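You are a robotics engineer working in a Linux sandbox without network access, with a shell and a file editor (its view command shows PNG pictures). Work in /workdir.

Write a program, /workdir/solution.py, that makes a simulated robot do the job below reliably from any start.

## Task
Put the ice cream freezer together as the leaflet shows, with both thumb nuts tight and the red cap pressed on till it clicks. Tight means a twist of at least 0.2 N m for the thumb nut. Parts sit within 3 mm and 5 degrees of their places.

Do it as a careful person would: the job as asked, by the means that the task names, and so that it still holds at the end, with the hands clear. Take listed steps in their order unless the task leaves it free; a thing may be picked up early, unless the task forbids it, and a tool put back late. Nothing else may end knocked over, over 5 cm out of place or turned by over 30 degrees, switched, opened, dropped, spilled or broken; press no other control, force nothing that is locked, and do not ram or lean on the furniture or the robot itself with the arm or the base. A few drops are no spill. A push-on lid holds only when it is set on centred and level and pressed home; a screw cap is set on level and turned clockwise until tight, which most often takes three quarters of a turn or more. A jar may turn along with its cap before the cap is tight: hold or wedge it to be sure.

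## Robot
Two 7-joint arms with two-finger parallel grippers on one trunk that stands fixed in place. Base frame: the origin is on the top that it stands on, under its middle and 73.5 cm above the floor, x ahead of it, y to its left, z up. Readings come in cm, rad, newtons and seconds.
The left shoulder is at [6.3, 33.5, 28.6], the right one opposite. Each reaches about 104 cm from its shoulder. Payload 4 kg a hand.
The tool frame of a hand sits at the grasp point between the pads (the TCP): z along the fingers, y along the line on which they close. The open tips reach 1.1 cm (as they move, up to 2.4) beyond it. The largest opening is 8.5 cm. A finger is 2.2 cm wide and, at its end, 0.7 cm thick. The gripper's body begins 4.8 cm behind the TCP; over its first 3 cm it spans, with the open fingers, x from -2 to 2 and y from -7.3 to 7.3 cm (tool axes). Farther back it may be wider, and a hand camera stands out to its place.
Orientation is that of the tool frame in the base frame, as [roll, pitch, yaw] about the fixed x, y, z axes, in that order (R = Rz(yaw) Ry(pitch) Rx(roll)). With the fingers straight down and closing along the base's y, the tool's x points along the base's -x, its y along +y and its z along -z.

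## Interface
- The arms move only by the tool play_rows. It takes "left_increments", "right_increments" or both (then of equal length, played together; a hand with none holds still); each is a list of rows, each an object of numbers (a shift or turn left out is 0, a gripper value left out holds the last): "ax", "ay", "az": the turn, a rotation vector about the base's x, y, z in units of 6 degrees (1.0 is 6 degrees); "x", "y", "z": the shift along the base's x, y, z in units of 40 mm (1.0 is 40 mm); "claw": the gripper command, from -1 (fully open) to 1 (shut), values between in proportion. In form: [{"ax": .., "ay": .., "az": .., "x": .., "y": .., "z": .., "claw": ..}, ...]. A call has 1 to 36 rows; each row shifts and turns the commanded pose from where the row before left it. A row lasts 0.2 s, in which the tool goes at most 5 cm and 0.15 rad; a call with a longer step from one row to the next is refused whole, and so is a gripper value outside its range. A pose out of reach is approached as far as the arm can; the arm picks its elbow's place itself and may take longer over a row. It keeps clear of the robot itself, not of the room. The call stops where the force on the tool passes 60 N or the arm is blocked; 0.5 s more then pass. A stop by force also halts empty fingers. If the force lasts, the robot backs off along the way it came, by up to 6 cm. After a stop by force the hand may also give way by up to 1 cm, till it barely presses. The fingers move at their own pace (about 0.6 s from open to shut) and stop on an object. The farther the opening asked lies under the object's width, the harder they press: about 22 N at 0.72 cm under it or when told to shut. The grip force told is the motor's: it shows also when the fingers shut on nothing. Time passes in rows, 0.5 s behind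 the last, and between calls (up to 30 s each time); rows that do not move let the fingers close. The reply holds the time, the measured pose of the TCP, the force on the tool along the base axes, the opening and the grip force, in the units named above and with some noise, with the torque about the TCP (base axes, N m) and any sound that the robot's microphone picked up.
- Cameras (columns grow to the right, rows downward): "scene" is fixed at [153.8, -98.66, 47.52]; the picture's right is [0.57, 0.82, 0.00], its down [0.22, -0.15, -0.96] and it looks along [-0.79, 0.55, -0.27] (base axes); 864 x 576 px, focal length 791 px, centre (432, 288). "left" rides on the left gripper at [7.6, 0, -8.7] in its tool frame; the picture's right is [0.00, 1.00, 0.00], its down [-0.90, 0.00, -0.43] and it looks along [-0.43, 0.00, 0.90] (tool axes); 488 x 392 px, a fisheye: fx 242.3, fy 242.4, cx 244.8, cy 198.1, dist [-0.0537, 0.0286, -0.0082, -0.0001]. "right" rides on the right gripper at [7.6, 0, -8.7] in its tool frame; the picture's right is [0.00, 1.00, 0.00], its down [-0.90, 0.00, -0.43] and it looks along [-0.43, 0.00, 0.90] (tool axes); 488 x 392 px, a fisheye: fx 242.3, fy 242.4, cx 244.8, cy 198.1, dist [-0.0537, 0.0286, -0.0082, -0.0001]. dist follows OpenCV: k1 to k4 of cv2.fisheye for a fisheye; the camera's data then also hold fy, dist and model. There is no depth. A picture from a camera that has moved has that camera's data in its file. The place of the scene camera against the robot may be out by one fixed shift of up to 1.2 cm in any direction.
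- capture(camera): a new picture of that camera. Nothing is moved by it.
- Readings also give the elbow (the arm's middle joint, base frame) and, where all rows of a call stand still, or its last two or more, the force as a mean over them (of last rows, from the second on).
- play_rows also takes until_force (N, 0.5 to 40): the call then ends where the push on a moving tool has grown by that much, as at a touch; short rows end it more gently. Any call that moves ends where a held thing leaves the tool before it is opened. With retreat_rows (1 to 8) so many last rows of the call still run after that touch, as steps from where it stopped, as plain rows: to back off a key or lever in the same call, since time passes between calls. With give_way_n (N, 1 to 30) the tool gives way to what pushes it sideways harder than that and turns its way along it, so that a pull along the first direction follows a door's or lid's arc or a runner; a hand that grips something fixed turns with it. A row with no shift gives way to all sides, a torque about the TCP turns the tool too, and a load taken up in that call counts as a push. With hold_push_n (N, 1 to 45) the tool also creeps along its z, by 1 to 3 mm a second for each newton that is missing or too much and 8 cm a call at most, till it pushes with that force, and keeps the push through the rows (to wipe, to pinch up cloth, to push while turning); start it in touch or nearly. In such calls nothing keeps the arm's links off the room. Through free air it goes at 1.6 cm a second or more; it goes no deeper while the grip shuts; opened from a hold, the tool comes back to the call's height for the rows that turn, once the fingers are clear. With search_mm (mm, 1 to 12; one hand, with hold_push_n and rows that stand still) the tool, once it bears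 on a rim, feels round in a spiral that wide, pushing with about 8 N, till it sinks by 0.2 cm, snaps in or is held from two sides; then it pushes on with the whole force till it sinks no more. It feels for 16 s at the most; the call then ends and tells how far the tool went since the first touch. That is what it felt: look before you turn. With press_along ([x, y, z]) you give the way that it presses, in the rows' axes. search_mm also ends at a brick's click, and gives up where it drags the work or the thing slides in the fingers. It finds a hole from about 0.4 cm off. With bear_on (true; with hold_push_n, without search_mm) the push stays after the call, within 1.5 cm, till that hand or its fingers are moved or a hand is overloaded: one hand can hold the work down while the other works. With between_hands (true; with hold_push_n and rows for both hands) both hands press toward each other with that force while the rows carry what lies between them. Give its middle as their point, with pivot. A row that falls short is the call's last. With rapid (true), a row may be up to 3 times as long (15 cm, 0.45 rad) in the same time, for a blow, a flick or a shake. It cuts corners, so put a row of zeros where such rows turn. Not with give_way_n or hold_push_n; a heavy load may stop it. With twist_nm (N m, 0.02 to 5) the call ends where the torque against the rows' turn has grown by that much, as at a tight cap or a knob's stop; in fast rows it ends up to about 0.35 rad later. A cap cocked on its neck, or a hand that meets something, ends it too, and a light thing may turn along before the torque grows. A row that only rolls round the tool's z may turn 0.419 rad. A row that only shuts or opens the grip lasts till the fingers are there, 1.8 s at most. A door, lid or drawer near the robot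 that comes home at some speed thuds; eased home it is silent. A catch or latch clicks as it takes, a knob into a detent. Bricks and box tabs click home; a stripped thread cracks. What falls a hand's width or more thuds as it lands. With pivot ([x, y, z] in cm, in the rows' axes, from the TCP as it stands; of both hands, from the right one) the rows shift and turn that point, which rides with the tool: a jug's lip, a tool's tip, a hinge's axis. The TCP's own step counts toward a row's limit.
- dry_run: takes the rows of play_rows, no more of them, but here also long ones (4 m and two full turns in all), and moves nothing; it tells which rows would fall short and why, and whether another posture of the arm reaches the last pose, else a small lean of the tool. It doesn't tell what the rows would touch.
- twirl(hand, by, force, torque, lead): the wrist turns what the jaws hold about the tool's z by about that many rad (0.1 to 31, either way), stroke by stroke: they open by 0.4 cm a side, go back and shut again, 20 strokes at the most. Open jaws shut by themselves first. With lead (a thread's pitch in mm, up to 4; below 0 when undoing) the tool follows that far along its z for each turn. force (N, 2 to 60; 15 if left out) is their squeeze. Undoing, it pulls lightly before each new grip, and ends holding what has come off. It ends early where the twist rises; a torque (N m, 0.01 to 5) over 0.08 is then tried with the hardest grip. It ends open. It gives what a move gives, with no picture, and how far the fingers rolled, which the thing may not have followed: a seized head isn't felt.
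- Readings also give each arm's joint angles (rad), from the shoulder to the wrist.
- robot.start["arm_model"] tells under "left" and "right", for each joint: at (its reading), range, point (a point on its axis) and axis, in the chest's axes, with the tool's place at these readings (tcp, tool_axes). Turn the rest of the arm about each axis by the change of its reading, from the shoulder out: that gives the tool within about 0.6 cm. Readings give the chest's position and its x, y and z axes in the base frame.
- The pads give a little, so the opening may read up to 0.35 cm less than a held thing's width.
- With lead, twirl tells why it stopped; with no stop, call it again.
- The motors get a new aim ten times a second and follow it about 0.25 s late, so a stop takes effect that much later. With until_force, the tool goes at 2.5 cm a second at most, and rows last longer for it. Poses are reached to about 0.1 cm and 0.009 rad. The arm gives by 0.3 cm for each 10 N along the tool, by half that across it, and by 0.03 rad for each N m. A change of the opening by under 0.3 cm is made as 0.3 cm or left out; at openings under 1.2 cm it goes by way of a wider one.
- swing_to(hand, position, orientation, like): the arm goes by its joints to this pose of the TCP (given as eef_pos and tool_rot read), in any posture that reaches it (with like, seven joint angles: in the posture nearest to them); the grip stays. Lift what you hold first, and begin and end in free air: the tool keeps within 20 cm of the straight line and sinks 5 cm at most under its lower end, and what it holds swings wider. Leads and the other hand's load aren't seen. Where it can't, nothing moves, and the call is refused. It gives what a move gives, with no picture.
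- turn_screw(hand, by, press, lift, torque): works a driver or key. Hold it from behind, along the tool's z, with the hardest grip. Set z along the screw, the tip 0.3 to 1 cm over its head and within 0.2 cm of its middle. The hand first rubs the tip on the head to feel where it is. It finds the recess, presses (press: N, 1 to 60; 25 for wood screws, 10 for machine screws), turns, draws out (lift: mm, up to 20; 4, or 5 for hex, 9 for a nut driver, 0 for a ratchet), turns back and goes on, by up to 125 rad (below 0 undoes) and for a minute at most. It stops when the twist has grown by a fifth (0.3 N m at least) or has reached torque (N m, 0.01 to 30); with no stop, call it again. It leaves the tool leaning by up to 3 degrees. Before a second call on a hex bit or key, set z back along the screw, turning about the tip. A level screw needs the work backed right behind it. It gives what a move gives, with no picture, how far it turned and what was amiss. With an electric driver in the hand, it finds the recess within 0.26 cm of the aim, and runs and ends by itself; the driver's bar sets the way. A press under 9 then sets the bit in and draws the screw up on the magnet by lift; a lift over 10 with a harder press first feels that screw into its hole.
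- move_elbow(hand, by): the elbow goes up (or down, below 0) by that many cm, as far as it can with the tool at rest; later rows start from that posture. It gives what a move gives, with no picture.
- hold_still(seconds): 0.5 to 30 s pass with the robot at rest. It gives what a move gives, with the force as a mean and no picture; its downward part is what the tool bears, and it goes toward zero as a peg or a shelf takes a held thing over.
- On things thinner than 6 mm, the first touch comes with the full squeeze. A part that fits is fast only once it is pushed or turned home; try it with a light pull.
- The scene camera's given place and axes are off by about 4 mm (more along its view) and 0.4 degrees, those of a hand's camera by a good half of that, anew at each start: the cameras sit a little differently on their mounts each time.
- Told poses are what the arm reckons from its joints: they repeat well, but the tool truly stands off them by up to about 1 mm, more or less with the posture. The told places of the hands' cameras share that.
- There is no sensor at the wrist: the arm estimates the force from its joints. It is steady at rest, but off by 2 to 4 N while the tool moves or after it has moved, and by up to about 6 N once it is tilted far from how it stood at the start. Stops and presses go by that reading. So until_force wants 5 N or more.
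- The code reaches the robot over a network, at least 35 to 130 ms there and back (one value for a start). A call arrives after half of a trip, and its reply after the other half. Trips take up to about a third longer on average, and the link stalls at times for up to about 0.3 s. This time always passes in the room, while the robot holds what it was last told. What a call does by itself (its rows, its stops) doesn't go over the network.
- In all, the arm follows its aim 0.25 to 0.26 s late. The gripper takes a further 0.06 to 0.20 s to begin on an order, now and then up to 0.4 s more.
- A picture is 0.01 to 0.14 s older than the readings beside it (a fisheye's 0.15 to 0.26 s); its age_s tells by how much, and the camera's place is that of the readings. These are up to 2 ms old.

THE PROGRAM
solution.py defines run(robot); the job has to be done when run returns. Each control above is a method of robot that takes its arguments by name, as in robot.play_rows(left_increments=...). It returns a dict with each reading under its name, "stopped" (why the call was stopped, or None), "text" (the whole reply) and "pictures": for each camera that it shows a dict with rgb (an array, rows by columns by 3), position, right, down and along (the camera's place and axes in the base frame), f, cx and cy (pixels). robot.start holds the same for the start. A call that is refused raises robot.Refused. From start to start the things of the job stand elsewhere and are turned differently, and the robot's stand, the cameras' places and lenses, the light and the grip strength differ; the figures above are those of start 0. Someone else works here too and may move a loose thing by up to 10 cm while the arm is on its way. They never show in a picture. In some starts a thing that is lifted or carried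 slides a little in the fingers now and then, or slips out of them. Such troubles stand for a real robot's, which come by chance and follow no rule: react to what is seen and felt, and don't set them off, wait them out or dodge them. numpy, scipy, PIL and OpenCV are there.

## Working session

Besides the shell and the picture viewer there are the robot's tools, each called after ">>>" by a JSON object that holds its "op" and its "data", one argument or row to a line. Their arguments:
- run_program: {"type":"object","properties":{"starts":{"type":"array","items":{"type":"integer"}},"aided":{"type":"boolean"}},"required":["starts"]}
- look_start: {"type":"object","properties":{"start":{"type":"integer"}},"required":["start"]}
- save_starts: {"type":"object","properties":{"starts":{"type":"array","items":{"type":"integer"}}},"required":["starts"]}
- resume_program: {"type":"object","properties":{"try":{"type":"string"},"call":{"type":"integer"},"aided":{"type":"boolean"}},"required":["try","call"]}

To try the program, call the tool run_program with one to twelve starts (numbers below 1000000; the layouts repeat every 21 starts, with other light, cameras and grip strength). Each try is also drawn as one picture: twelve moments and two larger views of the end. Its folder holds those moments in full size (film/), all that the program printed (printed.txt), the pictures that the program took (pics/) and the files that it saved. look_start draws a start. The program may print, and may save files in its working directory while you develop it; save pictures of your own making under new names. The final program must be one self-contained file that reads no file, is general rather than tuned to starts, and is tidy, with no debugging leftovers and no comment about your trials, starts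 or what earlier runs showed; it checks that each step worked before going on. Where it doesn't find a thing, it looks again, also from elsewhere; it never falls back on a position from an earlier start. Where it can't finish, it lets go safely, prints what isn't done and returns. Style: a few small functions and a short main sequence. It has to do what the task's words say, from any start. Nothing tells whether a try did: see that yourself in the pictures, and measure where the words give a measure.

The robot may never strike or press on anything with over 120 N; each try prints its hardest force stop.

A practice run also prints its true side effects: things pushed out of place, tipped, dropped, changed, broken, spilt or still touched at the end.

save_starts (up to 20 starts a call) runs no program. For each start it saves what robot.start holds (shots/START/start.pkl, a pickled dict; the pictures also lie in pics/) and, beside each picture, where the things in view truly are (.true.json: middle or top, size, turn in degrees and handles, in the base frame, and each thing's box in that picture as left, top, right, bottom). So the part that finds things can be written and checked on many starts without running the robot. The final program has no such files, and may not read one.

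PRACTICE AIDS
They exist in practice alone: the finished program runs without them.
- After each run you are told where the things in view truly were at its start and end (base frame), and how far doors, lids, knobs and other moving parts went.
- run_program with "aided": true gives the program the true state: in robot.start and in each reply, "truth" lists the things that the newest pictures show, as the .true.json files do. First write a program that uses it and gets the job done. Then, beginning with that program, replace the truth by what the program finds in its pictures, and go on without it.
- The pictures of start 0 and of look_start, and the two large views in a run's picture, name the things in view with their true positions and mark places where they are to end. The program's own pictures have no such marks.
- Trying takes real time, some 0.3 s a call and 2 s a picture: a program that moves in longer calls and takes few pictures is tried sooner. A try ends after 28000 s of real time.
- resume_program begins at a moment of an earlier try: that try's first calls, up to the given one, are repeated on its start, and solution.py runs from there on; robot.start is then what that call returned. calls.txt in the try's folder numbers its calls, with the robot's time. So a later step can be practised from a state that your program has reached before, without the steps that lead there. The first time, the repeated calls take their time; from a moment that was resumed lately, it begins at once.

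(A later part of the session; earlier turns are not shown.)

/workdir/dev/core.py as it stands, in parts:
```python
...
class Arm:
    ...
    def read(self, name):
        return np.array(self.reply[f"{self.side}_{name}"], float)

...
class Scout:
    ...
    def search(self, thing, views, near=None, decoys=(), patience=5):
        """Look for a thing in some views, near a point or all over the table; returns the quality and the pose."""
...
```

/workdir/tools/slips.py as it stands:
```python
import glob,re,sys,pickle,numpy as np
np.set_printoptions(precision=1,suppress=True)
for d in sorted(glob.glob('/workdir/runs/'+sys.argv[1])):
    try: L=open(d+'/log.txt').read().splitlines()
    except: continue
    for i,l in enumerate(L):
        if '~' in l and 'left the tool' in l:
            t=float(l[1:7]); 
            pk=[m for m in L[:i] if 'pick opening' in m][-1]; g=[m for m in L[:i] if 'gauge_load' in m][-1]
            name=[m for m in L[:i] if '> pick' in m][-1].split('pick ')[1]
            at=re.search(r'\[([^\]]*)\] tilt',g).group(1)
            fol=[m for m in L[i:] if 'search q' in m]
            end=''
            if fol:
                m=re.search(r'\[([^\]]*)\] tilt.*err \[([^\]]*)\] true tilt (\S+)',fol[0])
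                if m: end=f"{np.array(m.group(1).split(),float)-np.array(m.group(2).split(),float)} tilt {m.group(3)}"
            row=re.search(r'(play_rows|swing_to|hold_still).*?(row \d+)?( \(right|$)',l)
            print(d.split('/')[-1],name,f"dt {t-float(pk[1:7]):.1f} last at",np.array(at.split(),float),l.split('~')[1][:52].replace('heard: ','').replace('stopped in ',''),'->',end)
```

View /workdir/tmp/ends.png

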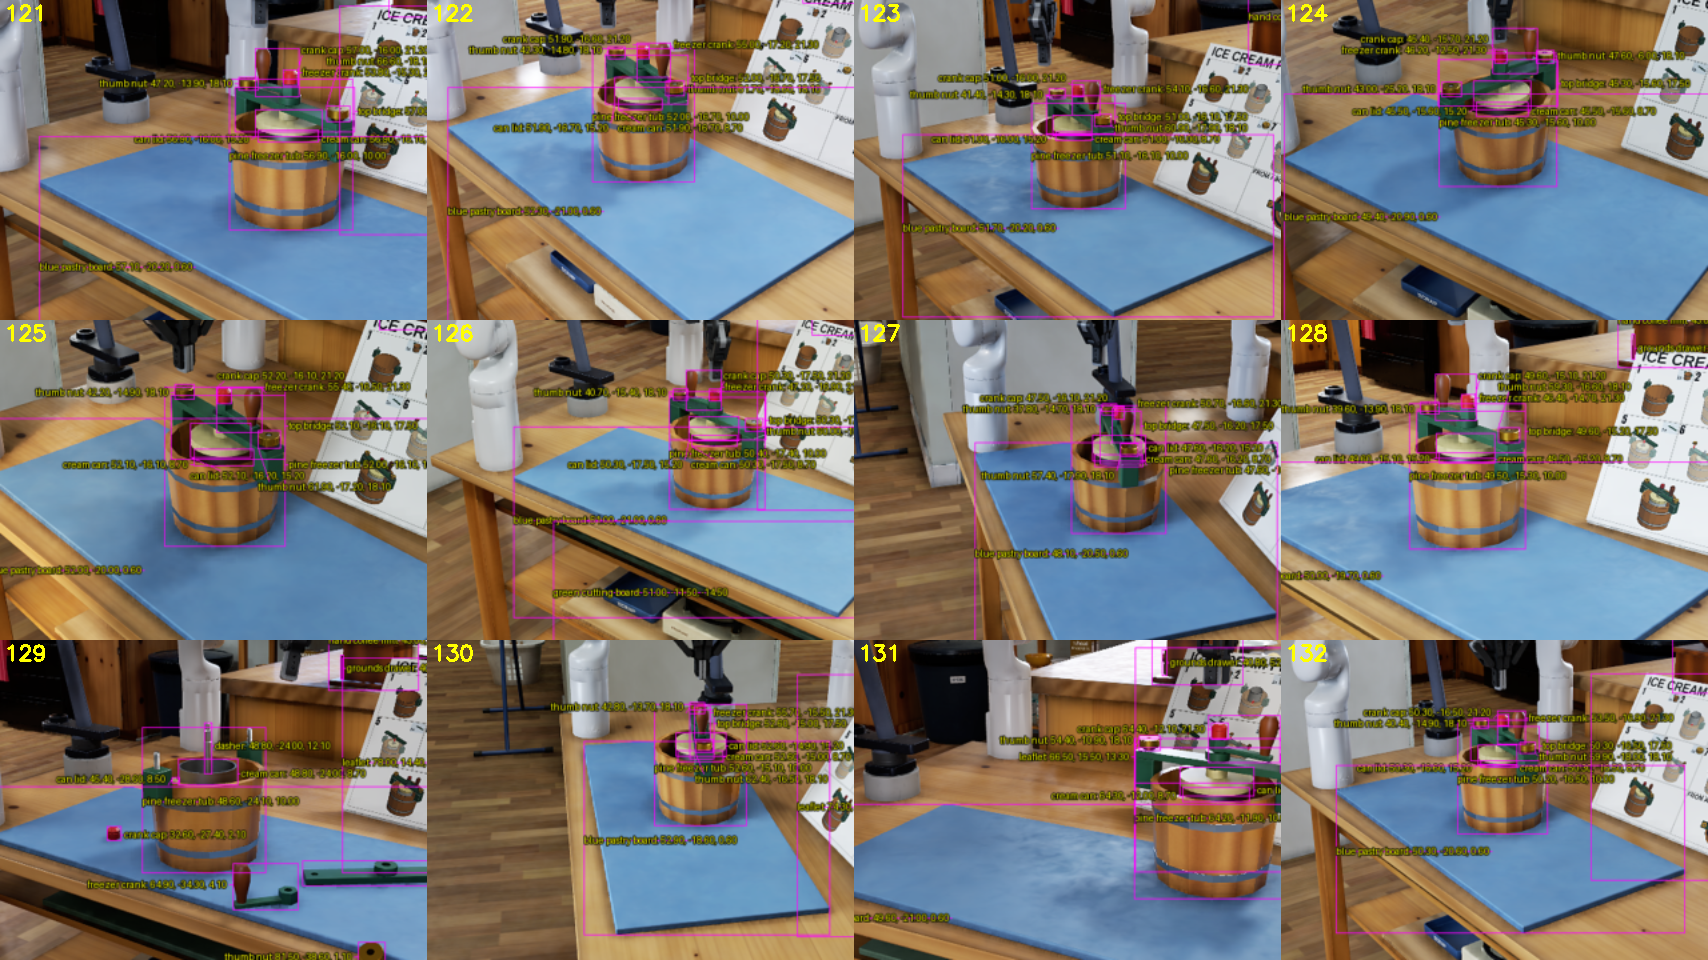

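```bash
cd /workdir && python - <<'EOF'
import cv2,glob,numpy as np,os
ids=[288,294,297,304,310,318,321,328,336,341,347,354]
ims=[]
for i in ids:
    im=cv2.imread(f'/workdir/runs/070_start129/pics/{i:03d}_right.png'); cv2.putText(im,str(i),(4,20),0,0.7,(0,255,255),2); ims.append(im)
cv2.imwrite('/workdir/tmp/a.png',np.vstack([np.hstack(ims[i:i+4]) for i in (0,4,8)]))
EOF
grep -n capture runs/070_start129/calls.txt | sed -n 44,60p; cat src/e_cell.py
```

```text
226:226 550.9 s capture
232:232 569.4 s capture
238:238 578.4 s capture
249:249 608.2 s capture
255:255 623.0 s capture
258:258 626.1 s capture
264:264 645.9 s capture
270:270 655.6 s capture
277:277 673.5 s capture
280:280 678.2 s capture
287:287 700.4 s capture
294:294 717.3 s capture
299:299 729.9 s capture
304:304 748.4 s capture
311:311 765.3 s capture
314:314 768.9 s capture
317:317 783.0 s capture
# ---------------------------------------------------------------- moving among the things

GUARD_N, CLEARANCE, LEAST_CLEARANCE = 12.0, 2.5, 1.3


class Obstacles:
    """The table and the things on it, as they stand at one moment."""

    def __init__(self, board, things):
        cloud = np.concatenate([apply(thing.pose, thing.shape.cloud) for thing in (board, *things) if thing.pose is not None])
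        self.cloud = cloud[np.unique((cloud / 0.4).round().astype(int) @ [1 << 20, 1 << 10, 1], return_index=True)[1]]
        self.to_board = None if board.pose is None else inverse(board.pose)

    def gap(self, body, T):
        """How far a body at a pose keeps from all of it, up to 5 cm."""
        corners, near = apply(T, body.corners), apply(inverse(T), self.cloud)
        near = near[((near > body.corners.min(0) - 5) & (near < body.corners.max(0) + 5)).all(1)]
        gaps = [corners[:, 2], body.distance(near), LEAFLET_SIDE.distance(corners)]
        if self.to_board is not None:
            gaps.append(BOARD.distance(apply(self.to_board, corners)))
        return np.concatenate(gaps).min(initial=5)


class Mover:
    """Moves the arm so that the hand and what it holds keep clear of all that is known."""

    def __init__(self, arm, board, things):
        self.arm, self.board, self.things = arm, board, things
        self.fixed = [Thing("mast", MAST, pose()), Thing("pedestal", PEDESTAL, pose(arm.shoulder * [1, 1, 0]))]
        self.held, self.in_hand, self.clearance = None, None, CLEARANCE

    def standing(self, *others):
        """The things with a known place, but for the held one and those given."""
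        return [thing for thing in self.things if thing.pose is not None and thing not in (self.held, *others)]

    def obstacles(self, *ignored):
        return Obstacles(self.board, self.standing(*ignored) + self.fixed)

    def hand(self, opening=None):
        return hand_body(round(4 * (self.arm.opening if opening is None else opening)) / 4)

    def load(self):
        """The hand and what it holds, each with its pose in the tool frame."""
        return [(self.hand(), pose())] + ([(self.held.shape, self.in_hand)] if self.held else [])

    def headroom(self, tools):
        """How far the hand and its load stay above the tallest thing."""
        tallest = max([20] + [apply(thing.pose, thing.shape.corners)[:, 2].max() for thing in self.standing()])
        return np.min([apply(tools @ mount, body.corners)[..., 2].min(-1) for body, mount in self.load()], 0) - tallest

    def gaps(self, tool, obstacles):
        """How clear the hand and its load are at a pose, up to the clearance that is wanted."""
        return np.array([min(self.clearance, obstacles.gap(body, tool @ mount)) for body, mount in self.load()])

    def is_free(self, path, obstacles):
        """Whether the hand and its load keep clear along a path, or as clear as at its ends; its goal must not be cramped."""
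        least = np.minimum(self.gaps(path[0], obstacles), self.gaps(path[-1], obstacles).clip(0.7)) - 0.2
        return all((self.gaps(tool, obstacles) > least).all() for tool in path[:0:-1])

    def is_straight(self, start, goal, obstacles):
        """Whether the arm can go straight from one pose to another."""
        path = line(start, goal, 3 + len(rows_between(start, goal, 2.0)))
        in_reach = np.isfinite(self.arm.strain(path))
        stays_in_reach = in_reach[-1] and (in_reach[1:] >= in_reach[:-1]).all()
        return stays_in_reach and self.arm.keeps_posture(path) and self.is_free(path, obstacles)

    def exposure(self, tools):
        """How far the load is, at tool poses, out of the board's middle, where it would be safe if it fell."""
        if not self.held:
            return 0
        return np.maximum(14 - within_rim(self.board, apply(tools @ self.in_hand, self.held.shape.middle[None])[..., 0, :]), 0)

    def way_up(self, tool, headroom, obstacles, steps=4):
        """The stops of a way from a pose to one above everything, or None."""
        rise = headroom - self.headroom(tool)
        if rise < 0.2 or steps == 0:
            return [tool] if rise < 0.2 else None
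        asides = [0 * Z] + [far * turn(a * Z)[:3, 0] for far in (4, 9, 16, 25) for a in around(8)]
        shifts = np.array([up * Z + aside for up in (rise, rise / 2, 1) for aside in asides])
        stops, least = pose(shifts) @ tool, self.gaps(tool, obstacles) - 0.2
        for k, in cheapest(self.arm.strain(stops) + self.exposure(stops) + 0.15 * np.hypot(*shifts.T[:2]) - shifts[:, 2]):
            if (self.gaps(stops[k], obstacles) > least).all() and self.is_straight(tool, stops[k], obstacles):
                rest = self.way_up(stops[k], headroom, obstacles, steps - 1)
                return rest and [tool, *rest]
        return None

    def swings(self, begin, end, obstacles):
        """Postures that lead from one to another above everything, with the arm folded if need be."""
        pans = self.arm.posture(self.arm.tool_at(begin))[0], end[0]
        folds = [[np.array([pan, -0.3, 0, 1.6, 0, 1.84, spin]) for pan in pans]
                 for spin in ((begin[6] + end[6]) / 2, 0, 1.5, -1.5, 2.7, -2.7)]
        for stops in ([begin, *detour, end] for detour in [[], *folds]):
            path = self.arm.tool_at(np.concatenate([np.linspace(a, b, 20) for a, b in zip(stops, stops[1:])]))
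            if self.headroom(path).min() > 2 and self.is_free(path, obstacles):
                return stops[1:]
        return None

    def low_route(self, goal):
        """The legs of a way to a pose that is straight or rises only a little; or None."""
        start, obstacles = self.arm.tool, self.obstacles()
        for stops in ([goal], *([pose(rise * Z) @ start, pose(rise * Z) @ goal, goal] for rise in (4, 9))):
            if all(self.is_straight(*leg, obstacles) for leg in zip([start, *stops], stops)):
                return stops
        return None

    def route(self, goal):
        """The legs of a way to a pose, or None. A far one leads up, over and down; a load is swung only if it has to be."""
        start, joints, obstacles = self.arm.tool, self.arm.read("joint angles"), self.obstacles()
        if (self.held or np.abs(self.arm.posture(goal) - joints).max() < 1) and (legs := self.low_route(goal)):
            return legs
        for headroom in (3, 8):
            up, down = (self.way_up(tool, headroom, obstacles) for tool in (start, goal))
            if up and down and self.held and self.is_straight(up[-1], down[-1], obstacles):
                return [*up[1:], *down[::-1]]
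            if up and down and self.swings(self.arm.posture(up[-1]) if up[1:] else joints, self.arm.posture(down[-1]), obstacles):
                return [*up[1:], self.arm.posture(down[-1]), *down[-2::-1]]
        return None

    def check(self, stopped):
        if self.held and self.arm.opening < 0.15 or "left the tool" in stopped:
            if self.held:
                self.held.pose = pose((self.arm.tool @ self.in_hand)[:3, 3] * (X + Y) + BOARD_TOP * Z)
            self.held = None
            raise Trouble("it slipped out of the fingers")
        if stopped:
            raise Trouble(f"the arm was stopped: {stopped}")

    def glide(self, goal):
        """A straight move, gentle with a load; down among the things it is slow and ends at any touch."""
        way = (goal - self.arm.tool)[:3, 3]
        careful = way[2] < -0.3 * np.linalg.norm(way) and self.headroom(goal) < 2
        self.check(self.arm.move(goal, stride=1.0 if self.held else 2.0, **({"until_force": GUARD_N} if careful else {})))

    def some_way(self, legs):
        """The legs of a way if there is one; if not, the next plans may pass things more closely."""
        if legs is None:
            self.clearance = max(self.clearance - 0.4, LEAST_CLEARANCE)
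            raise Trouble("there is no free way for the arm")
        return legs

    def follow(self, legs):
        """Go straight to each leg that is a pose, and swing to each that is a posture."""
        for leg in self.some_way(legs):
            if leg.ndim == 1:
                for joints in self.some_way(self.swings(self.arm.read("joint angles"), leg, self.obstacles())):
                    self.check(self.arm.swing(joints))
            else:
                self.glide(leg)
                self.check(self.arm.raise_elbow())

    def travel(self, goal):
        self.follow(self.route(goal))

    def viewpoints(self, target, distance, eyes, spin):
        """Tool poses that aim the camera at a point, the best first."""
        leans = [0 * Z] + [lean * turn(a * Z)[:3, 0] for lean in (0.35, 0.7) for a in around(6)]
        axes = np.array([turn(lean) @ turn(yaw * Z) @ DOWN for lean in leans for yaw in around(8)])[:, None, None, :3, :3]
        gazes = unit(list(product((0, -0.2, -0.45), (-0.4, 0, 0.4), [1])))[:, None]
        ranges = distance * np.array([1, 1.3, 1.7])
        sights = (axes @ gazes[..., None])[..., 0]
        tools = pose(target - ranges[:, None] * sights - axes @ CAMERA, axes)
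        joints = self.arm.posture(tools)
        cost = (self.arm.strain(tools) + tilt_of(tools @ DOWN) + 3 * ranges / distance + np.abs(gazes[..., 1])
                + 8 * np.maximum(sights[..., 2] + 0.75, 0) + 0.7 * np.abs(joints - self.arm.read("joint angles")).max(-1))
        for eye in eyes:
            cost = cost + 4 * np.exp(8 * (sights @ unit(target - eye) - 1))
        if spin is not None:
            cost = cost + 3 * np.abs(joints[..., 6] - spin)
        return tools.reshape(-1, 4, 4)[np.argsort(cost, axis=None)[:np.isfinite(cost).sum()]]

    def face(self, target, distance, eyes, subject=None, spin=None):
        """Go where the camera sees a point, and not from the places it was seen from before."""
        tools, obstacles = self.viewpoints(target, distance, eyes, spin), self.obstacles()
        if subject is None:
            tools = tools[self.headroom(tools) > 3]
        others = self.standing(subject) + self.fixed if subject else []
        usable = (tool for screens in (others, []) for tool in tools if obstacles.gap(self.hand(), tool) > 3.5
                  and not any(screen.hides(target[None], apply(tool, CAMERA[None])).any() for screen in screens))
        self.follow(next(filter(None, map(self.route, islice(usable, 20))), None))
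```

View /workdir/tmp/a.png

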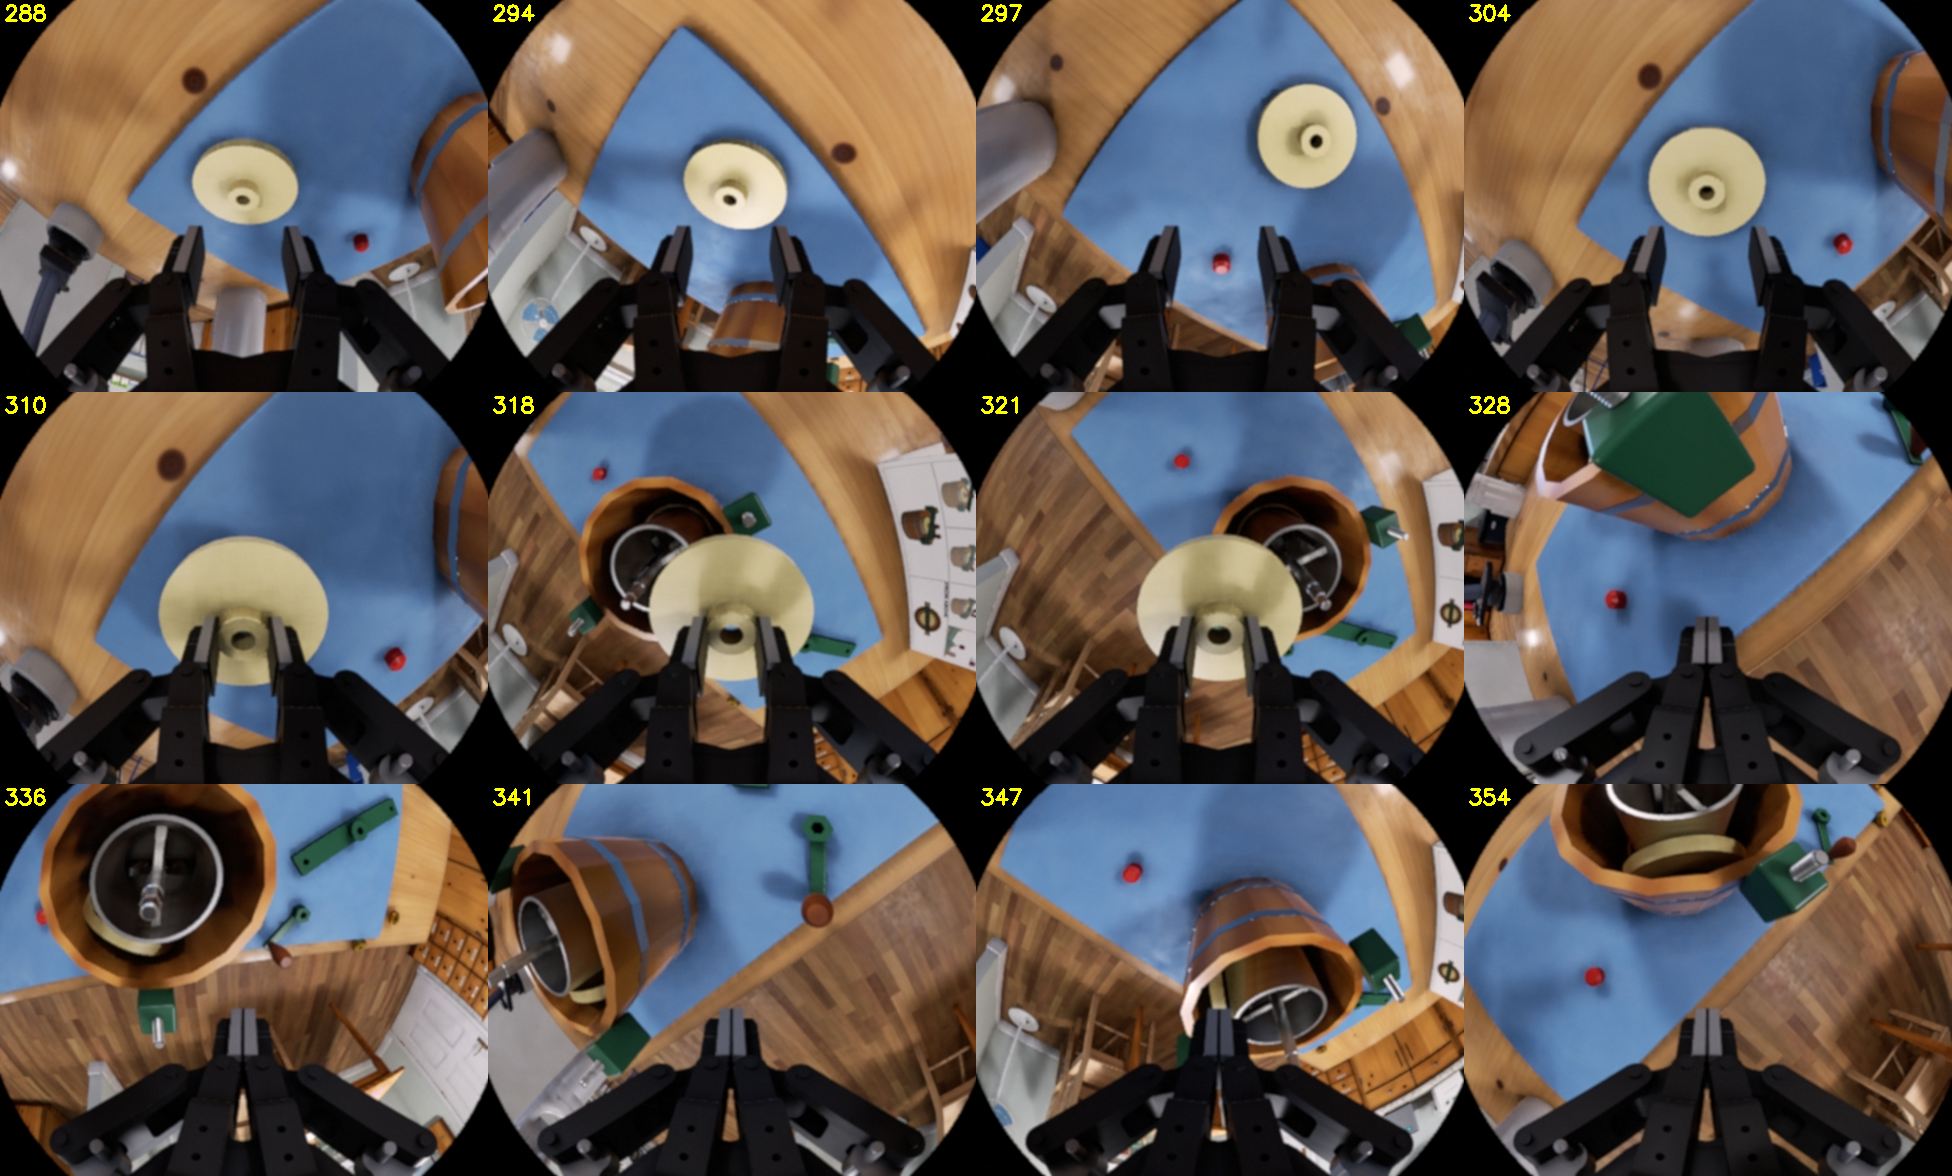

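```bash
cd /workdir && python - <<'EOF'
import re,collections
for s in (125,127,126):
    L=[l.split() for l in open(f'/workdir/runs/070_start{s}/calls.txt')]
    L=[l for l in L if l and l[0].isdigit()]
    seq=''.join({'play_rows':'p','hold_still':'','capture':'C','swing_to':'s','twirl':'T','move_elbow':'e'}.get(l[3],'?') for l in L)
    print(s,len(L),collections.Counter(l[3] for l in L)); print(seq); print()
EOF
python tools/slips.py '06[18]*' | cut -c1-200
```

```text
125 1715 Counter({'play_rows': 1007, 'hold_still': 298, 'capture': 298, 'swing_to': 55, 'move_elbow': 50, 'twirl': 7})
psCpCpCpCpeCsCpeCsCsCsCsCsCpCpspCppepeCppeCppppCpepepppCpCpppppppppppppCpCspCpeCpessspCppCppppCpppepeppppeCpeCpCpCpCpeCppCppppCpppepepCpCpppppppppppppeCpeCspCpssspCpspCppspCppppCppppppCppepeCpeCppespCppppCppppCppepCpespCpppCpCpppCppspCppppCppppepeppppssspCpCpspCpppCppepeCpCppspCppppppCpppCpspCpCpspCpssspCppppCppppCppeppppCpppCpCpspCppepCpCppppCpppppppssspCpspCpspCppspCppppppCpCppepCppeCppppCpepepppppCpeCpeCppessspCppppCppppppssspCpssspCpeCppCppppCpppepepCpCpppppppppppppppCpCpppCpCpspCppspCppppCpppppCpCpppppppppppCpCpCpCpCpCpCppppCpCpppCpCpCppspCppppCpppepepCpCppppppCpCpCpCpCpCpCppppCpeCppepppppppppTTTpCppppCppppCppppCppppCppppCppppCppppCppppCppppCppppCppppCppppCppppCppppCppppCppppCppppCppppCppppCppppCppppCppppCppppCppppCppppCppppCppppCppppCppppCppppCppppCppppCppppCppppCppppCppppCppppCppppCppppCppppppeCpeCpepepeCpCpspCppspCppppCpppppCpCppppppCpCpCppppCpCpppppppppppTpCppppCppppCppppCppppCppppCppppCppppCppppCppppCppppCppppCppppCppppCppppCppppCppppCppppCppppCppppCppppCppppCppppCppppCppppCppppCppppCppppCppppCppppCppppCppppCppppCppppCppppCppppCppppCppppCppppCppppCppppppCpCpCpCpppppppppppTTTpCppppCppppCppppCppppCppppCppppCppppCppppCppppCppppCppppCppppCppppCppppCppppCppppCppppCppppCppppCppppCppppCppppCppppCppppCppppCppppCppppCppppCppppCppppCppppCppppCppppCppppCppppCppppCppppCppppCppppCppppppCpCpCpCpCppCpppppppCpCpCppspCppppCpppppCpCppppppppppCpCpeCpCpspCppspCppppCpppppCpCppppppCppppCpCppppppppppppppCpC

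127 994 Counter({'play_rows': 577, 'hold_still': 174, 'capture': 174, 'swing_to': 42, 'move_elbow': 21, 'twirl': 6})
psCpCpCpCsCpeCsssCpeCsCsCsCsCpCpCpssspCppssspCppppCppppppCpCpppppppppppppCpCssspCpCpssspCppssspCppppCpppessppppppppepeCpCspCppCppppCppppCpCpppppppppppppCpCpspCpspCpeCppespCppppCpppepeppppCpspCpeCppespCppppCpppppCpCpppppppCpCpCpCppppppCppppCpCpCpeCpessspCppCppppCppppCpCpppppppppppCpCpCpCpCpCppppCpCpppCpCpspCppCppppCppppeppCpCppppppppppCpCpppppppppppTTTpCppppCppppCppppCppppCppppCppppCppppCppppCppppCppppCppppCppppCppppCppppCppppCppppCppppCppppCppppCppppCppppCppppCppppCppppCppppCppppCppppCpppCpCppepeCpespCpppCppCppppCppppppCpCppppppppppCpCpppppppppppTTTpCppppCppppCppppCppppCppppCppppCppppCppppCppppCppppCppppCppppCppppCppppCppppCppppCppppCppppCppppCppppCppppCppppCppppCppppCppppCppppCpppeCpeCspCpCpCppspCppppCpppppppCpCpCpspCpspCpCppppCppppCppppCpCpppppppppCpCpppCpCpCppCppppCpppepepCpCpppppppppCpCppspppppppppppppCpC

126 1083 Counter({'play_rows': 580, 'hold_still': 184, 'capture': 184, 'swing_to': 90, 'move_elbow': 39, 'twirl': 6})
ppCpCsCpCpeCpCsCpeCsCsCsCsCpeCpCpeCppCppppCpppppCpCpppppppppppppCpCpCpCpeCppCppppCpppppCpCpppppppppppppCpCspCpssspCpspCppspCppppCpppepeppppCpCpppCppppCppppCpppppCpCpppppppppppppppCpCpCpeCpCppespCppppCppppppCpCppppppppppppppCpeCpeppCpCpspCppspCppppCppppspCpCpCpspCpspCpCppssspCppppCpppppssppppssspCpssspCpssspCpspCpCpeCppssspCppppppCpspCpCppspCppppppCpeCpspCpCpspCpssspCppssspeCppppCppppssspCpspCpspCpssspCpCpssspCppssspCppppCppepeppppCpCppepeCppspCppppCpppppCpCppppppppppCpCpppppppppppTTTpCppppCppppCppppCppppCppppCppppCppppCppppCppppCpppCpCpeCpCpspCppspCppppCpppppCpCppppppppppCpCpppppppppppTTTpCppppCppppCppppCppppCppppCppppCppppCppppCppppCppppCpppCpeCpeCpessspCpCppspCppppCpppepCpCpeCppCppppCpppepeppppssspCpspCpssspCppssspCppppCppeppppCpspCpCppspCppppCppssspCpCpspCpeCpespCpeCppespCppppCpppepppppspCpCpeCppCppppCpppepepCpCpppppppppeCpeCpeCpessspCpCppspCppppCpppppCpCpppppppppCpCppppppppppppppCpC

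061_start87 first thumb nut dt 175.0 last at [ 48.6 -23.9  19.6]  play_rows [] row 5 (right hand): the hel -> [ 90.3 -33.    0.8] tilt 0
061_start89 can dt 5.8 last at [ 39.1 -20.7  10.3]  play_rows ['thud'] row 5 (right h -> [ 22.  -33.4   5.5] tilt 91
061_start89 second thumb nut dt 0.0 last at [ 40.  -11.7   5. ]  play_rows ['thud'] row 11 (right  -> [ 42.7 -20.7   2. ] tilt 0
061_start90 bridge dt 110.2 last at [ 54.2 -10.3  23.5]  play_rows [] row 6 (right hand): the hel -> [ 75.4 -25.    2.3] tilt 0
061_start94 lid dt 137.1 last at [ 18.1 -32.7   5.1]  play_rows [] row 4 (right hand): the hel -> [ 18.4 -31.8   2.1] tilt 12
061_start94 first thumb nut dt 0.0 last at [ 64.5 -34.9   5.1]  play_rows [] row 9 (right hand): the hel -> [ 73.9 -22.7   2. ] tilt 0
061_start94 second thumb nut dt 0.0 last at [ 75.9 -36.6   4.9]  play_rows [] row 1 (right hand): the hel -> [ 75.9 -21.4   2. ] tilt 0
061_start94 crank dt 8.9 last at [ 87.7 -31.6   6.9]  swing_to ['thud'] stopped (right hand): the  -> [ 69.9 -23.3   4.1] tilt 0
061_start95 lid dt 0.0 last at [ 23.1 -33.6   5.4]  play_rows ['thud'] row 5 (right h -> [ 29.2 -21.8   2.4] tilt 0
061_start95 red cap dt 202.1 last at [26.8 -8.   5. ]  play_rows [] row 8 (right hand): the hel -> [ 28.7 -12.5   2.1] tilt 0Traceback (most recent call last):
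  File "/workdir/tools/slips.py", line 9, in <module>
    pk=[m for m in L[:i] if 'pick opening' in m][-1]; g=[m for m in L[:i] if 'gauge_load' in m][-1]
       ~~~~~~~~~~~~~~~~~~~~~~~~~~~~~~~~~~~~~~~~~^^^^
IndexError: list index out of range
```

View /workdir/runs/070_start125/film.png

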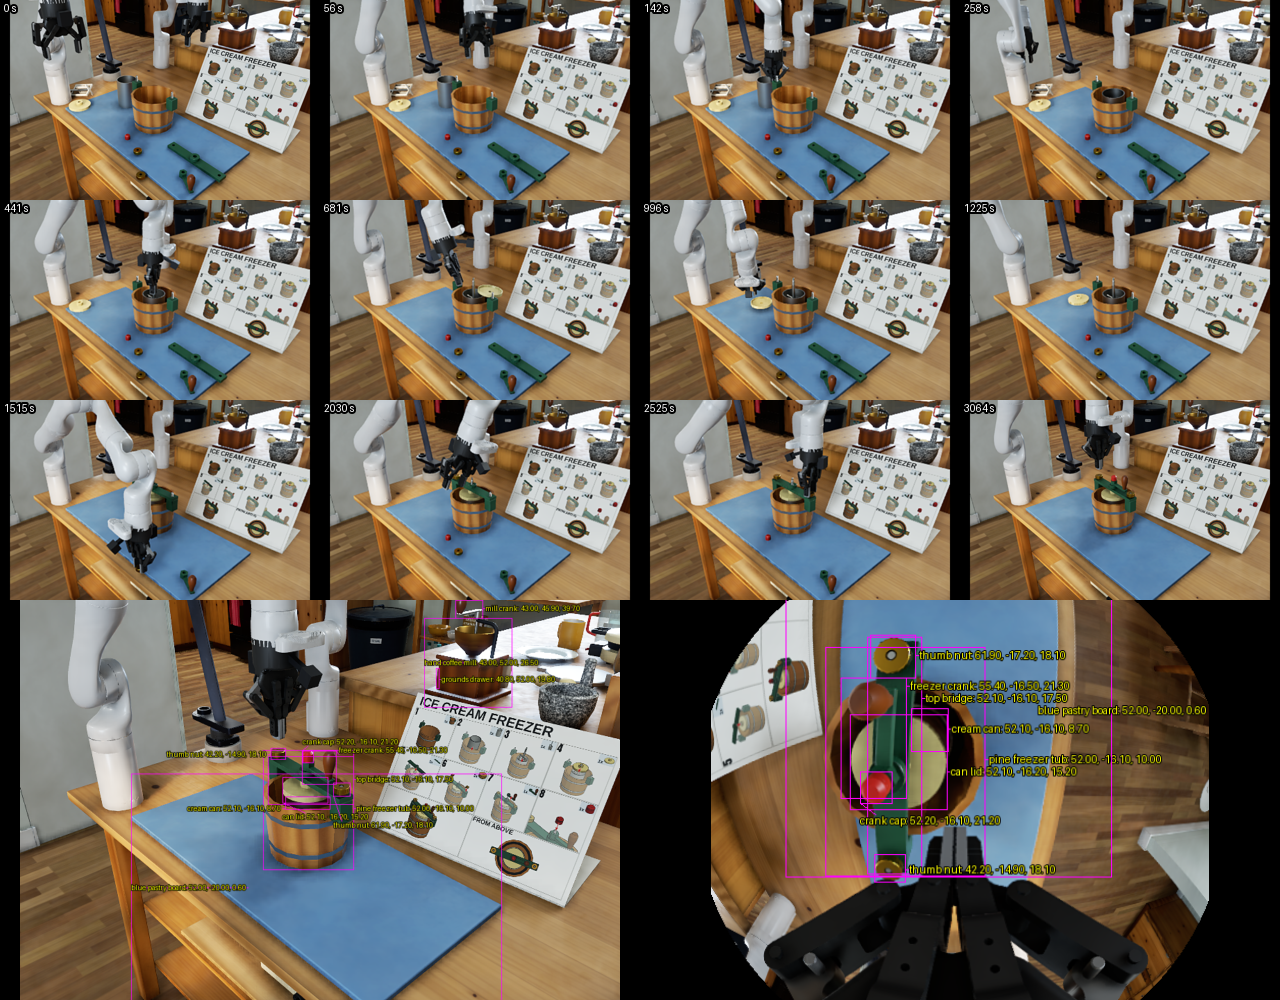

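```bash
cd /workdir && cat > tools/slides.py <<'EOF'
import glob,re,sys,numpy as np
rows=[]
for d in sorted(glob.glob('/workdir/runs/0[3-6]*')):
    try: L=open(d+'/log.txt').read().splitlines()
    except: continue
    cur=None
    def end(how):
        global cur
        if cur and cur['z']: rows.append((d.split('/')[-1],cur['name'],cur['z'],cur['ev'],how))
        cur=None
    for l in L:
        m=re.match(r'\[\s*([\d.]+)',l)
        if not m: continue
        t=float(m.group(1))
        if '> pick ' in l: end('ok'); cur=dict(name=l.split('> pick ')[1],z=[],t0=None,ev=[])
        if not cur: continue
        g=re.search(r'in hand \[([^\]]*)\]',l)
        if g:
            cur['t0']=cur['t0'] or t; cur['z'].append((round(t-cur['t0']),float(g.group(1).split()[2])))
        for k in ('sight','insert','set_down'):
            if '> '+k in l and cur['t0']: cur['ev'].append(f"{k}@{t-cur['t0']:.0f}")
        if 'slipped' in l: end(f"SLIP@{t-(cur['t0'] or t):.0f}")
        elif 'check_seated' in l or '> locate' in l: end('ok')
    end('ok')
import collections
n=collections.Counter()
for r,name,z,ev,how in rows:
    zs=[b for a,b in z]; slid=max(zs)-zs[0]>0.2
    n[name.split()[-1],slid,how[:4]]+=1
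    if name=='lid' and (slid or how!='ok'): print(r,name,[(a,b) for i,(a,b) in enumerate(z) if i==0 or abs(b-z[i-1][1])>0.1 or i==1],ev,how)
for k in sorted(n): print(k,n[k])
EOF
python tools/slides.py | cut -c1-200
```

```text
031_start6 lid [(0, 4.1)] ['sight@0'] SLIP@3
034_start13 lid [(0, 4.06)] ['sight@4'] SLIP@9
034_start3 lid [(0, 4.15)] ['set_down@0'] SLIP@4
034_start7 lid [(0, 4.1)] ['sight@4'] SLIP@8
035_start48 lid [(0, 4.06)] ['sight@4'] SLIP@9
057_start78 lid [(0, 4.07)] ['sight@4'] SLIP@8
057_start80 lid [(0, 3.77), (23, 4.39)] ['sight@2', 'insert@23'] ok
057_start84 lid [(0, 3.85), (22, 4.23)] ['sight@2', 'insert@22'] ok
061_start89 lid [(0, 3.81), (24, 3.81), (44, 4.38)] ['sight@2', 'insert@24'] ok
061_start94 lid [(0, 3.89)] [] SLIP@1
061_start95 lid [(0, 3.89)] ['sight@5'] SLIP@7
061_start96 lid [(0, 3.87)] [] SLIP@3
('bridge', False, 'SLIP') 8
('bridge', False, 'ok') 86
('bridge', True, 'ok') 10
('can', False, 'SLIP') 17
('can', False, 'ok') 99
('can', True, 'ok') 4
('cap', False, 'SLIP') 3
('cap', False, 'ok') 65
('cap', True, 'ok') 1
('crank', False, 'SLIP') 16
('crank', False, 'ok') 122
('dasher', False, 'SLIP') 11
('dasher', False, 'ok') 119
('dasher', True, 'ok') 4
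('lid', False, 'SLIP') 9
('lid', False, 'ok') 120
('lid', True, 'ok') 3
('nut', False, 'SLIP') 23
('nut', False, 'ok') 174
('nut', True, 'SLIP') 1
('nut', True, 'ok') 5
```

```bash
cd /workdir && sed -n '/^def freezer/,$p' src/b_parts.py; cat src/d_arm.py; cmp solution.py tmp/solution_070.py && echo same
```

```text
def freezer():
    """The tub, and its parts in the leaflet's order."""
    tub, any_way, lengthwise, walls = Thing("tub", TUB), around(24), around(2), (4.15, -4.15)
    middle = Spot(tub, (0, 0, 13), 20)
    can = Part("can", CAN, middle, 1.4, any_way, pinch(0.4, 11, 1.4, around(12), asides=walls),
               pinch(0.4, 11.8, 0.8, around(12), MAKESHIFT, asides=walls), play=doubt_of(0.3, 0.1 * (X + Y), pose(6 * Z)))
    mouth = Spot(can, (0, 0, 12), 5)
    dasher = Part("dasher", DASHER, mouth, 1.8, lengthwise, pinch(1.08, 13.2, 1.3, around(24)),
                  pinch(1.08, 11.7, 0.9, around(24), MAKESHIFT), sunk=7.5, play=doubt_of(0.15 * (X + Y), 0.5 * Z))
    tip = Spot(dasher, (0, 0, 17), 2.5)
    lid = Part("lid", LID, mouth, 12.8, any_way, pinch(2.75, 1.8, 0.45, around(24)),
               pinch(0.37, 0.4, 0.15, around(12), MAKESHIFT, asides=(4.58, -4.58)), guide=(tip, 2.2))
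    bridge = Part("bridge", BRIDGE, middle, BRIDGE_FOOT, lengthwise, pinch(3.2, 0.6, 0.3, lengthwise),
                  pinch(3.04, 1.65, 0.45, around(12), MAKESHIFT), pinch(2.17, 1.08, 1, lengthwise, MAKESHIFT, flat=True), guide=(tip, 3.0))
    nuts = [Part(f"{name} thumb nut", NUT, Spot(tub, (side * STUD_X, 0, 17), 4), 16.9, any_way, pinch(2.65, 1, 0.6, around(24)),
                 pinch(1.47, 0.73, 0.8, lengthwise, MAKESHIFT, flat=True)) for name, side in zip(("first", "second"), BOTH)]
    crank = Part("crank", CRANK, tip, 17.4, lengthwise, pinch(2.52, 0.95, 0.6, lengthwise),
                 pinch(2.18, 1.2, 0.4, around(6, np.pi / 6), MAKESHIFT), pinch(2.2, 4.2, 0.7, around(12), MAKESHIFT, x=6.2),
                 pinch(1.6, 0.8, 0.9, lengthwise, MAKESHIFT, flat=True))
    cap = Part("red cap", CAP, tip, 19.2, any_way, pinch(2.0, 1, 0.55, around(24)),
               pinch(1.8, 0.9, 0.6, lengthwise, MAKESHIFT, flat=True))
    return tub, [can, dasher, lid, bridge, *nuts, crank, cap]
# ---------------------------------------------------------------- the arm

UPPER_ARM, FOREARM, HAND_LENGTH = 42.08, 31.43, 30.95
JOINT_MARGIN = np.array([0.1, 0.1, 0.1, 0.06, 0.1, 0.08, 0.2])


def rows_between(start, goal, stride):
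    """The rows of a straight move, each at most a stride long."""
    shift, spin = (goal - start)[:3, 3], step_of(goal @ inverse(start))[3:]
    count = int(max(np.linalg.norm(shift) / stride, np.linalg.norm(spin) / 0.1)) + 1
    values = np.concatenate([shift / 4, np.degrees(spin) / 6]) / count
    return [dict(zip(("x", "y", "z", "ax", "ay", "az"), values.tolist()))] * count


class Arm:
    """One arm: its readings, its kinematics and its plain moves."""

    def __init__(self, robot, side):
        self.robot, self.side, self.reply, self.sounds = robot, side, robot.start, []
        model = robot.start["arm_model"][side]
        chest = pose(robot.start["chest position"], np.transpose(robot.start["chest axes"]))
        self.zero, self.limits = np.array(model["at"]), np.array(model["range"])
        self.pivots, self.axes = apply(chest, np.array(model["point"])), unit(model["axis"]) @ chest[:3, :3].T
        self.home = chest @ pose(model["tcp"], Rotation.from_matrix(np.transpose(model["tool_axes"])).as_matrix())
        self.shoulder = np.append(self.pivots[0, :2], self.pivots[1, 2])

    def read(self, name):
        return np.array(self.reply[f"{self.side}_{name}"], float)

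    @property
    def tool(self):
        return pose(self.read("eef_pos"), Rotation.from_euler("xyz", self.read("tool_rot")).as_matrix())

    @property
    def opening(self):
        return float(self.read("grip_width"))

    def tool_at(self, joints):
        T = np.eye(4)
        for pivot, axis, angle in zip(self.pivots, self.axes, (joints - self.zero).T):
            T = T @ pose(pivot) @ turn(np.multiply.outer(angle, axis)) @ pose(-pivot)
        return T @ self.home

    def posture(self, tools):
        """The joint angles, with the elbow up, that reach tool poses."""
        x, y, z = np.moveaxis(tools[..., :3, 3] - HAND_LENGTH * tools[..., :3, 2] - self.shoulder, -1, 0)
        out, pan = np.hypot(x, y), np.arctan2(y, x)
        elbow = np.arccos(np.clip((out ** 2 + z ** 2 - UPPER_ARM ** 2 - FOREARM ** 2) / (2 * UPPER_ARM * FOREARM), -1, 1))
        lift = np.arctan2(out, z) - np.arctan2(FOREARM * np.sin(elbow), UPPER_ARM + FOREARM * np.cos(elbow))
        M = turn(-np.multiply.outer(lift + elbow, Y)) @ turn(-np.multiply.outer(pan, Z)) @ tools
        side = np.where(M[..., 0, 2] < -0.5 * np.abs(M[..., 1, 2]), -1, 1)
        roll = -np.arctan2(side * M[..., 1, 2], side * M[..., 0, 2])
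        spin = np.arctan2(side * M[..., 2, 1], side * M[..., 2, 0])
        return np.stack([pan, lift, 0 * pan, elbow, roll, side * tilt_of(M), spin], -1)

    def keeps_posture(self, path):
        """Whether the joints stay near those postures along a straight move, in which they move as little as they can."""
        postures = self.posture(path)
        joints = self.read("joint angles") if np.allclose(path[0], self.tool) else postures[0]
        leeway = max(0.8, np.abs(joints - postures[0]).max() + 0.3)
        for tool, posture in zip(path[1:], postures[1:]):
            nudged = self.tool_at(joints + 1e-4 * np.eye(8, 7, -1))
            steps = step_of(inverse(nudged[0]) @ np.array([*nudged[1:], tool]))
            joints = joints + 1e-4 * np.linalg.pinv(steps[:7].T) @ steps[7]
            if np.abs(joints - posture).max() > leeway or (joints != joints.clip(*self.limits.T)).any():
                return False
        return True

    def strain(self, tools):
        """How awkward tool poses are for the arm: 0 at ease, infinite out of reach."""
        joints = self.posture(tools)
        room = np.minimum(joints - self.limits[:, 0], self.limits[:, 1] - joints) - JOINT_MARGIN
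        room[..., 3] = np.minimum(room[..., 3], joints[..., 3] - 0.3)
        locked_wrist = np.exp(-(joints[..., 5] / 0.3) ** 2)
        cost = np.exp(-np.abs(room) / 0.2).sum(-1) + 2 * locked_wrist + joints ** 2 @ [0.3, 0, 0, 0, 0.1, 0, 0.04]
        return np.where((room > 0).all(-1), cost, np.inf)

    def within_reach(self, tool):
        """The pose, leaned about the finger tips no more than the arm needs to get there."""
        tips, axis = tool @ pose(2 * Z), unit(np.cross(tool[:3, 3] - self.shoulder, Z))
        tools = pose(tips[:3, 3]) @ turn(np.outer(np.arange(0, 0.25, 0.005), axis)) @ pose(-tips[:3, 3]) @ tool
        return tools[np.isfinite(self.strain(tools)).argmax()]

    def call(self, control, **arguments):
        """Use one of the robot's controls; returns why it was stopped, or an empty text."""
        try:
            self.reply = getattr(self.robot, control)(**arguments)
        except self.robot.Refused as refusal:
            raise Trouble(f"{control} was refused: {refusal}") from refusal
        self.sounds += [row for row in self.reply["text"].splitlines() if "heard" in row]
        return self.reply["stopped"] or ""

    def play(self, rows, **options):
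        for first in range(0, len(rows), 36):
            stopped = self.call("play_rows", **{f"{self.side}_increments": rows[first:first + 36]}, **options)
            if stopped:
                return stopped
        return ""

    def move(self, *goals, stride=3.0, **options):
        """Go straight from pose to pose; returns why the arm was stopped, if it was."""
        return self.play([row for leg in zip((self.tool, *goals), goals) for row in rows_between(*leg, stride)], **options)

    def settle(self, goal):
        """Go to a near pose and make up for what the arm falls short of it."""
        for _ in range(4):
            error = np.abs(step_of(inverse(self.tool) @ goal))
            if error[:3].max() > 0.02 or error[3:].max() > 0.002:
                self.move(goal, stride=1.0)

    def shift(self, by, **options):
        return self.move(pose(by) @ self.tool, **options)

    def swing(self, joints):
        """Go to a posture by the joints, or, where the robot will not, in rows along the same way."""
        way = self.tool_at(np.linspace(self.read("joint angles"), joints, 20)[1:])
        try:
            return self.call("swing_to", hand=self.side, position=way[-1, :3, 3].tolist(), like=joints.tolist(),
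                             orientation=Rotation.from_matrix(way[-1, :3, :3]).as_euler("xyz").tolist())
        except Trouble:
            return self.move(*way)

    def raise_elbow(self):
        """Bring the elbow back up if it has swung aside."""
        return self.call("move_elbow", hand=self.side, by=40) if abs(self.read("joint angles")[2]) > 0.25 else ""

    def grip(self, opening):
        self.play([{"claw": float(np.clip(1 - 2 * opening / FULL_OPENING, -1, 1))}])


same
```

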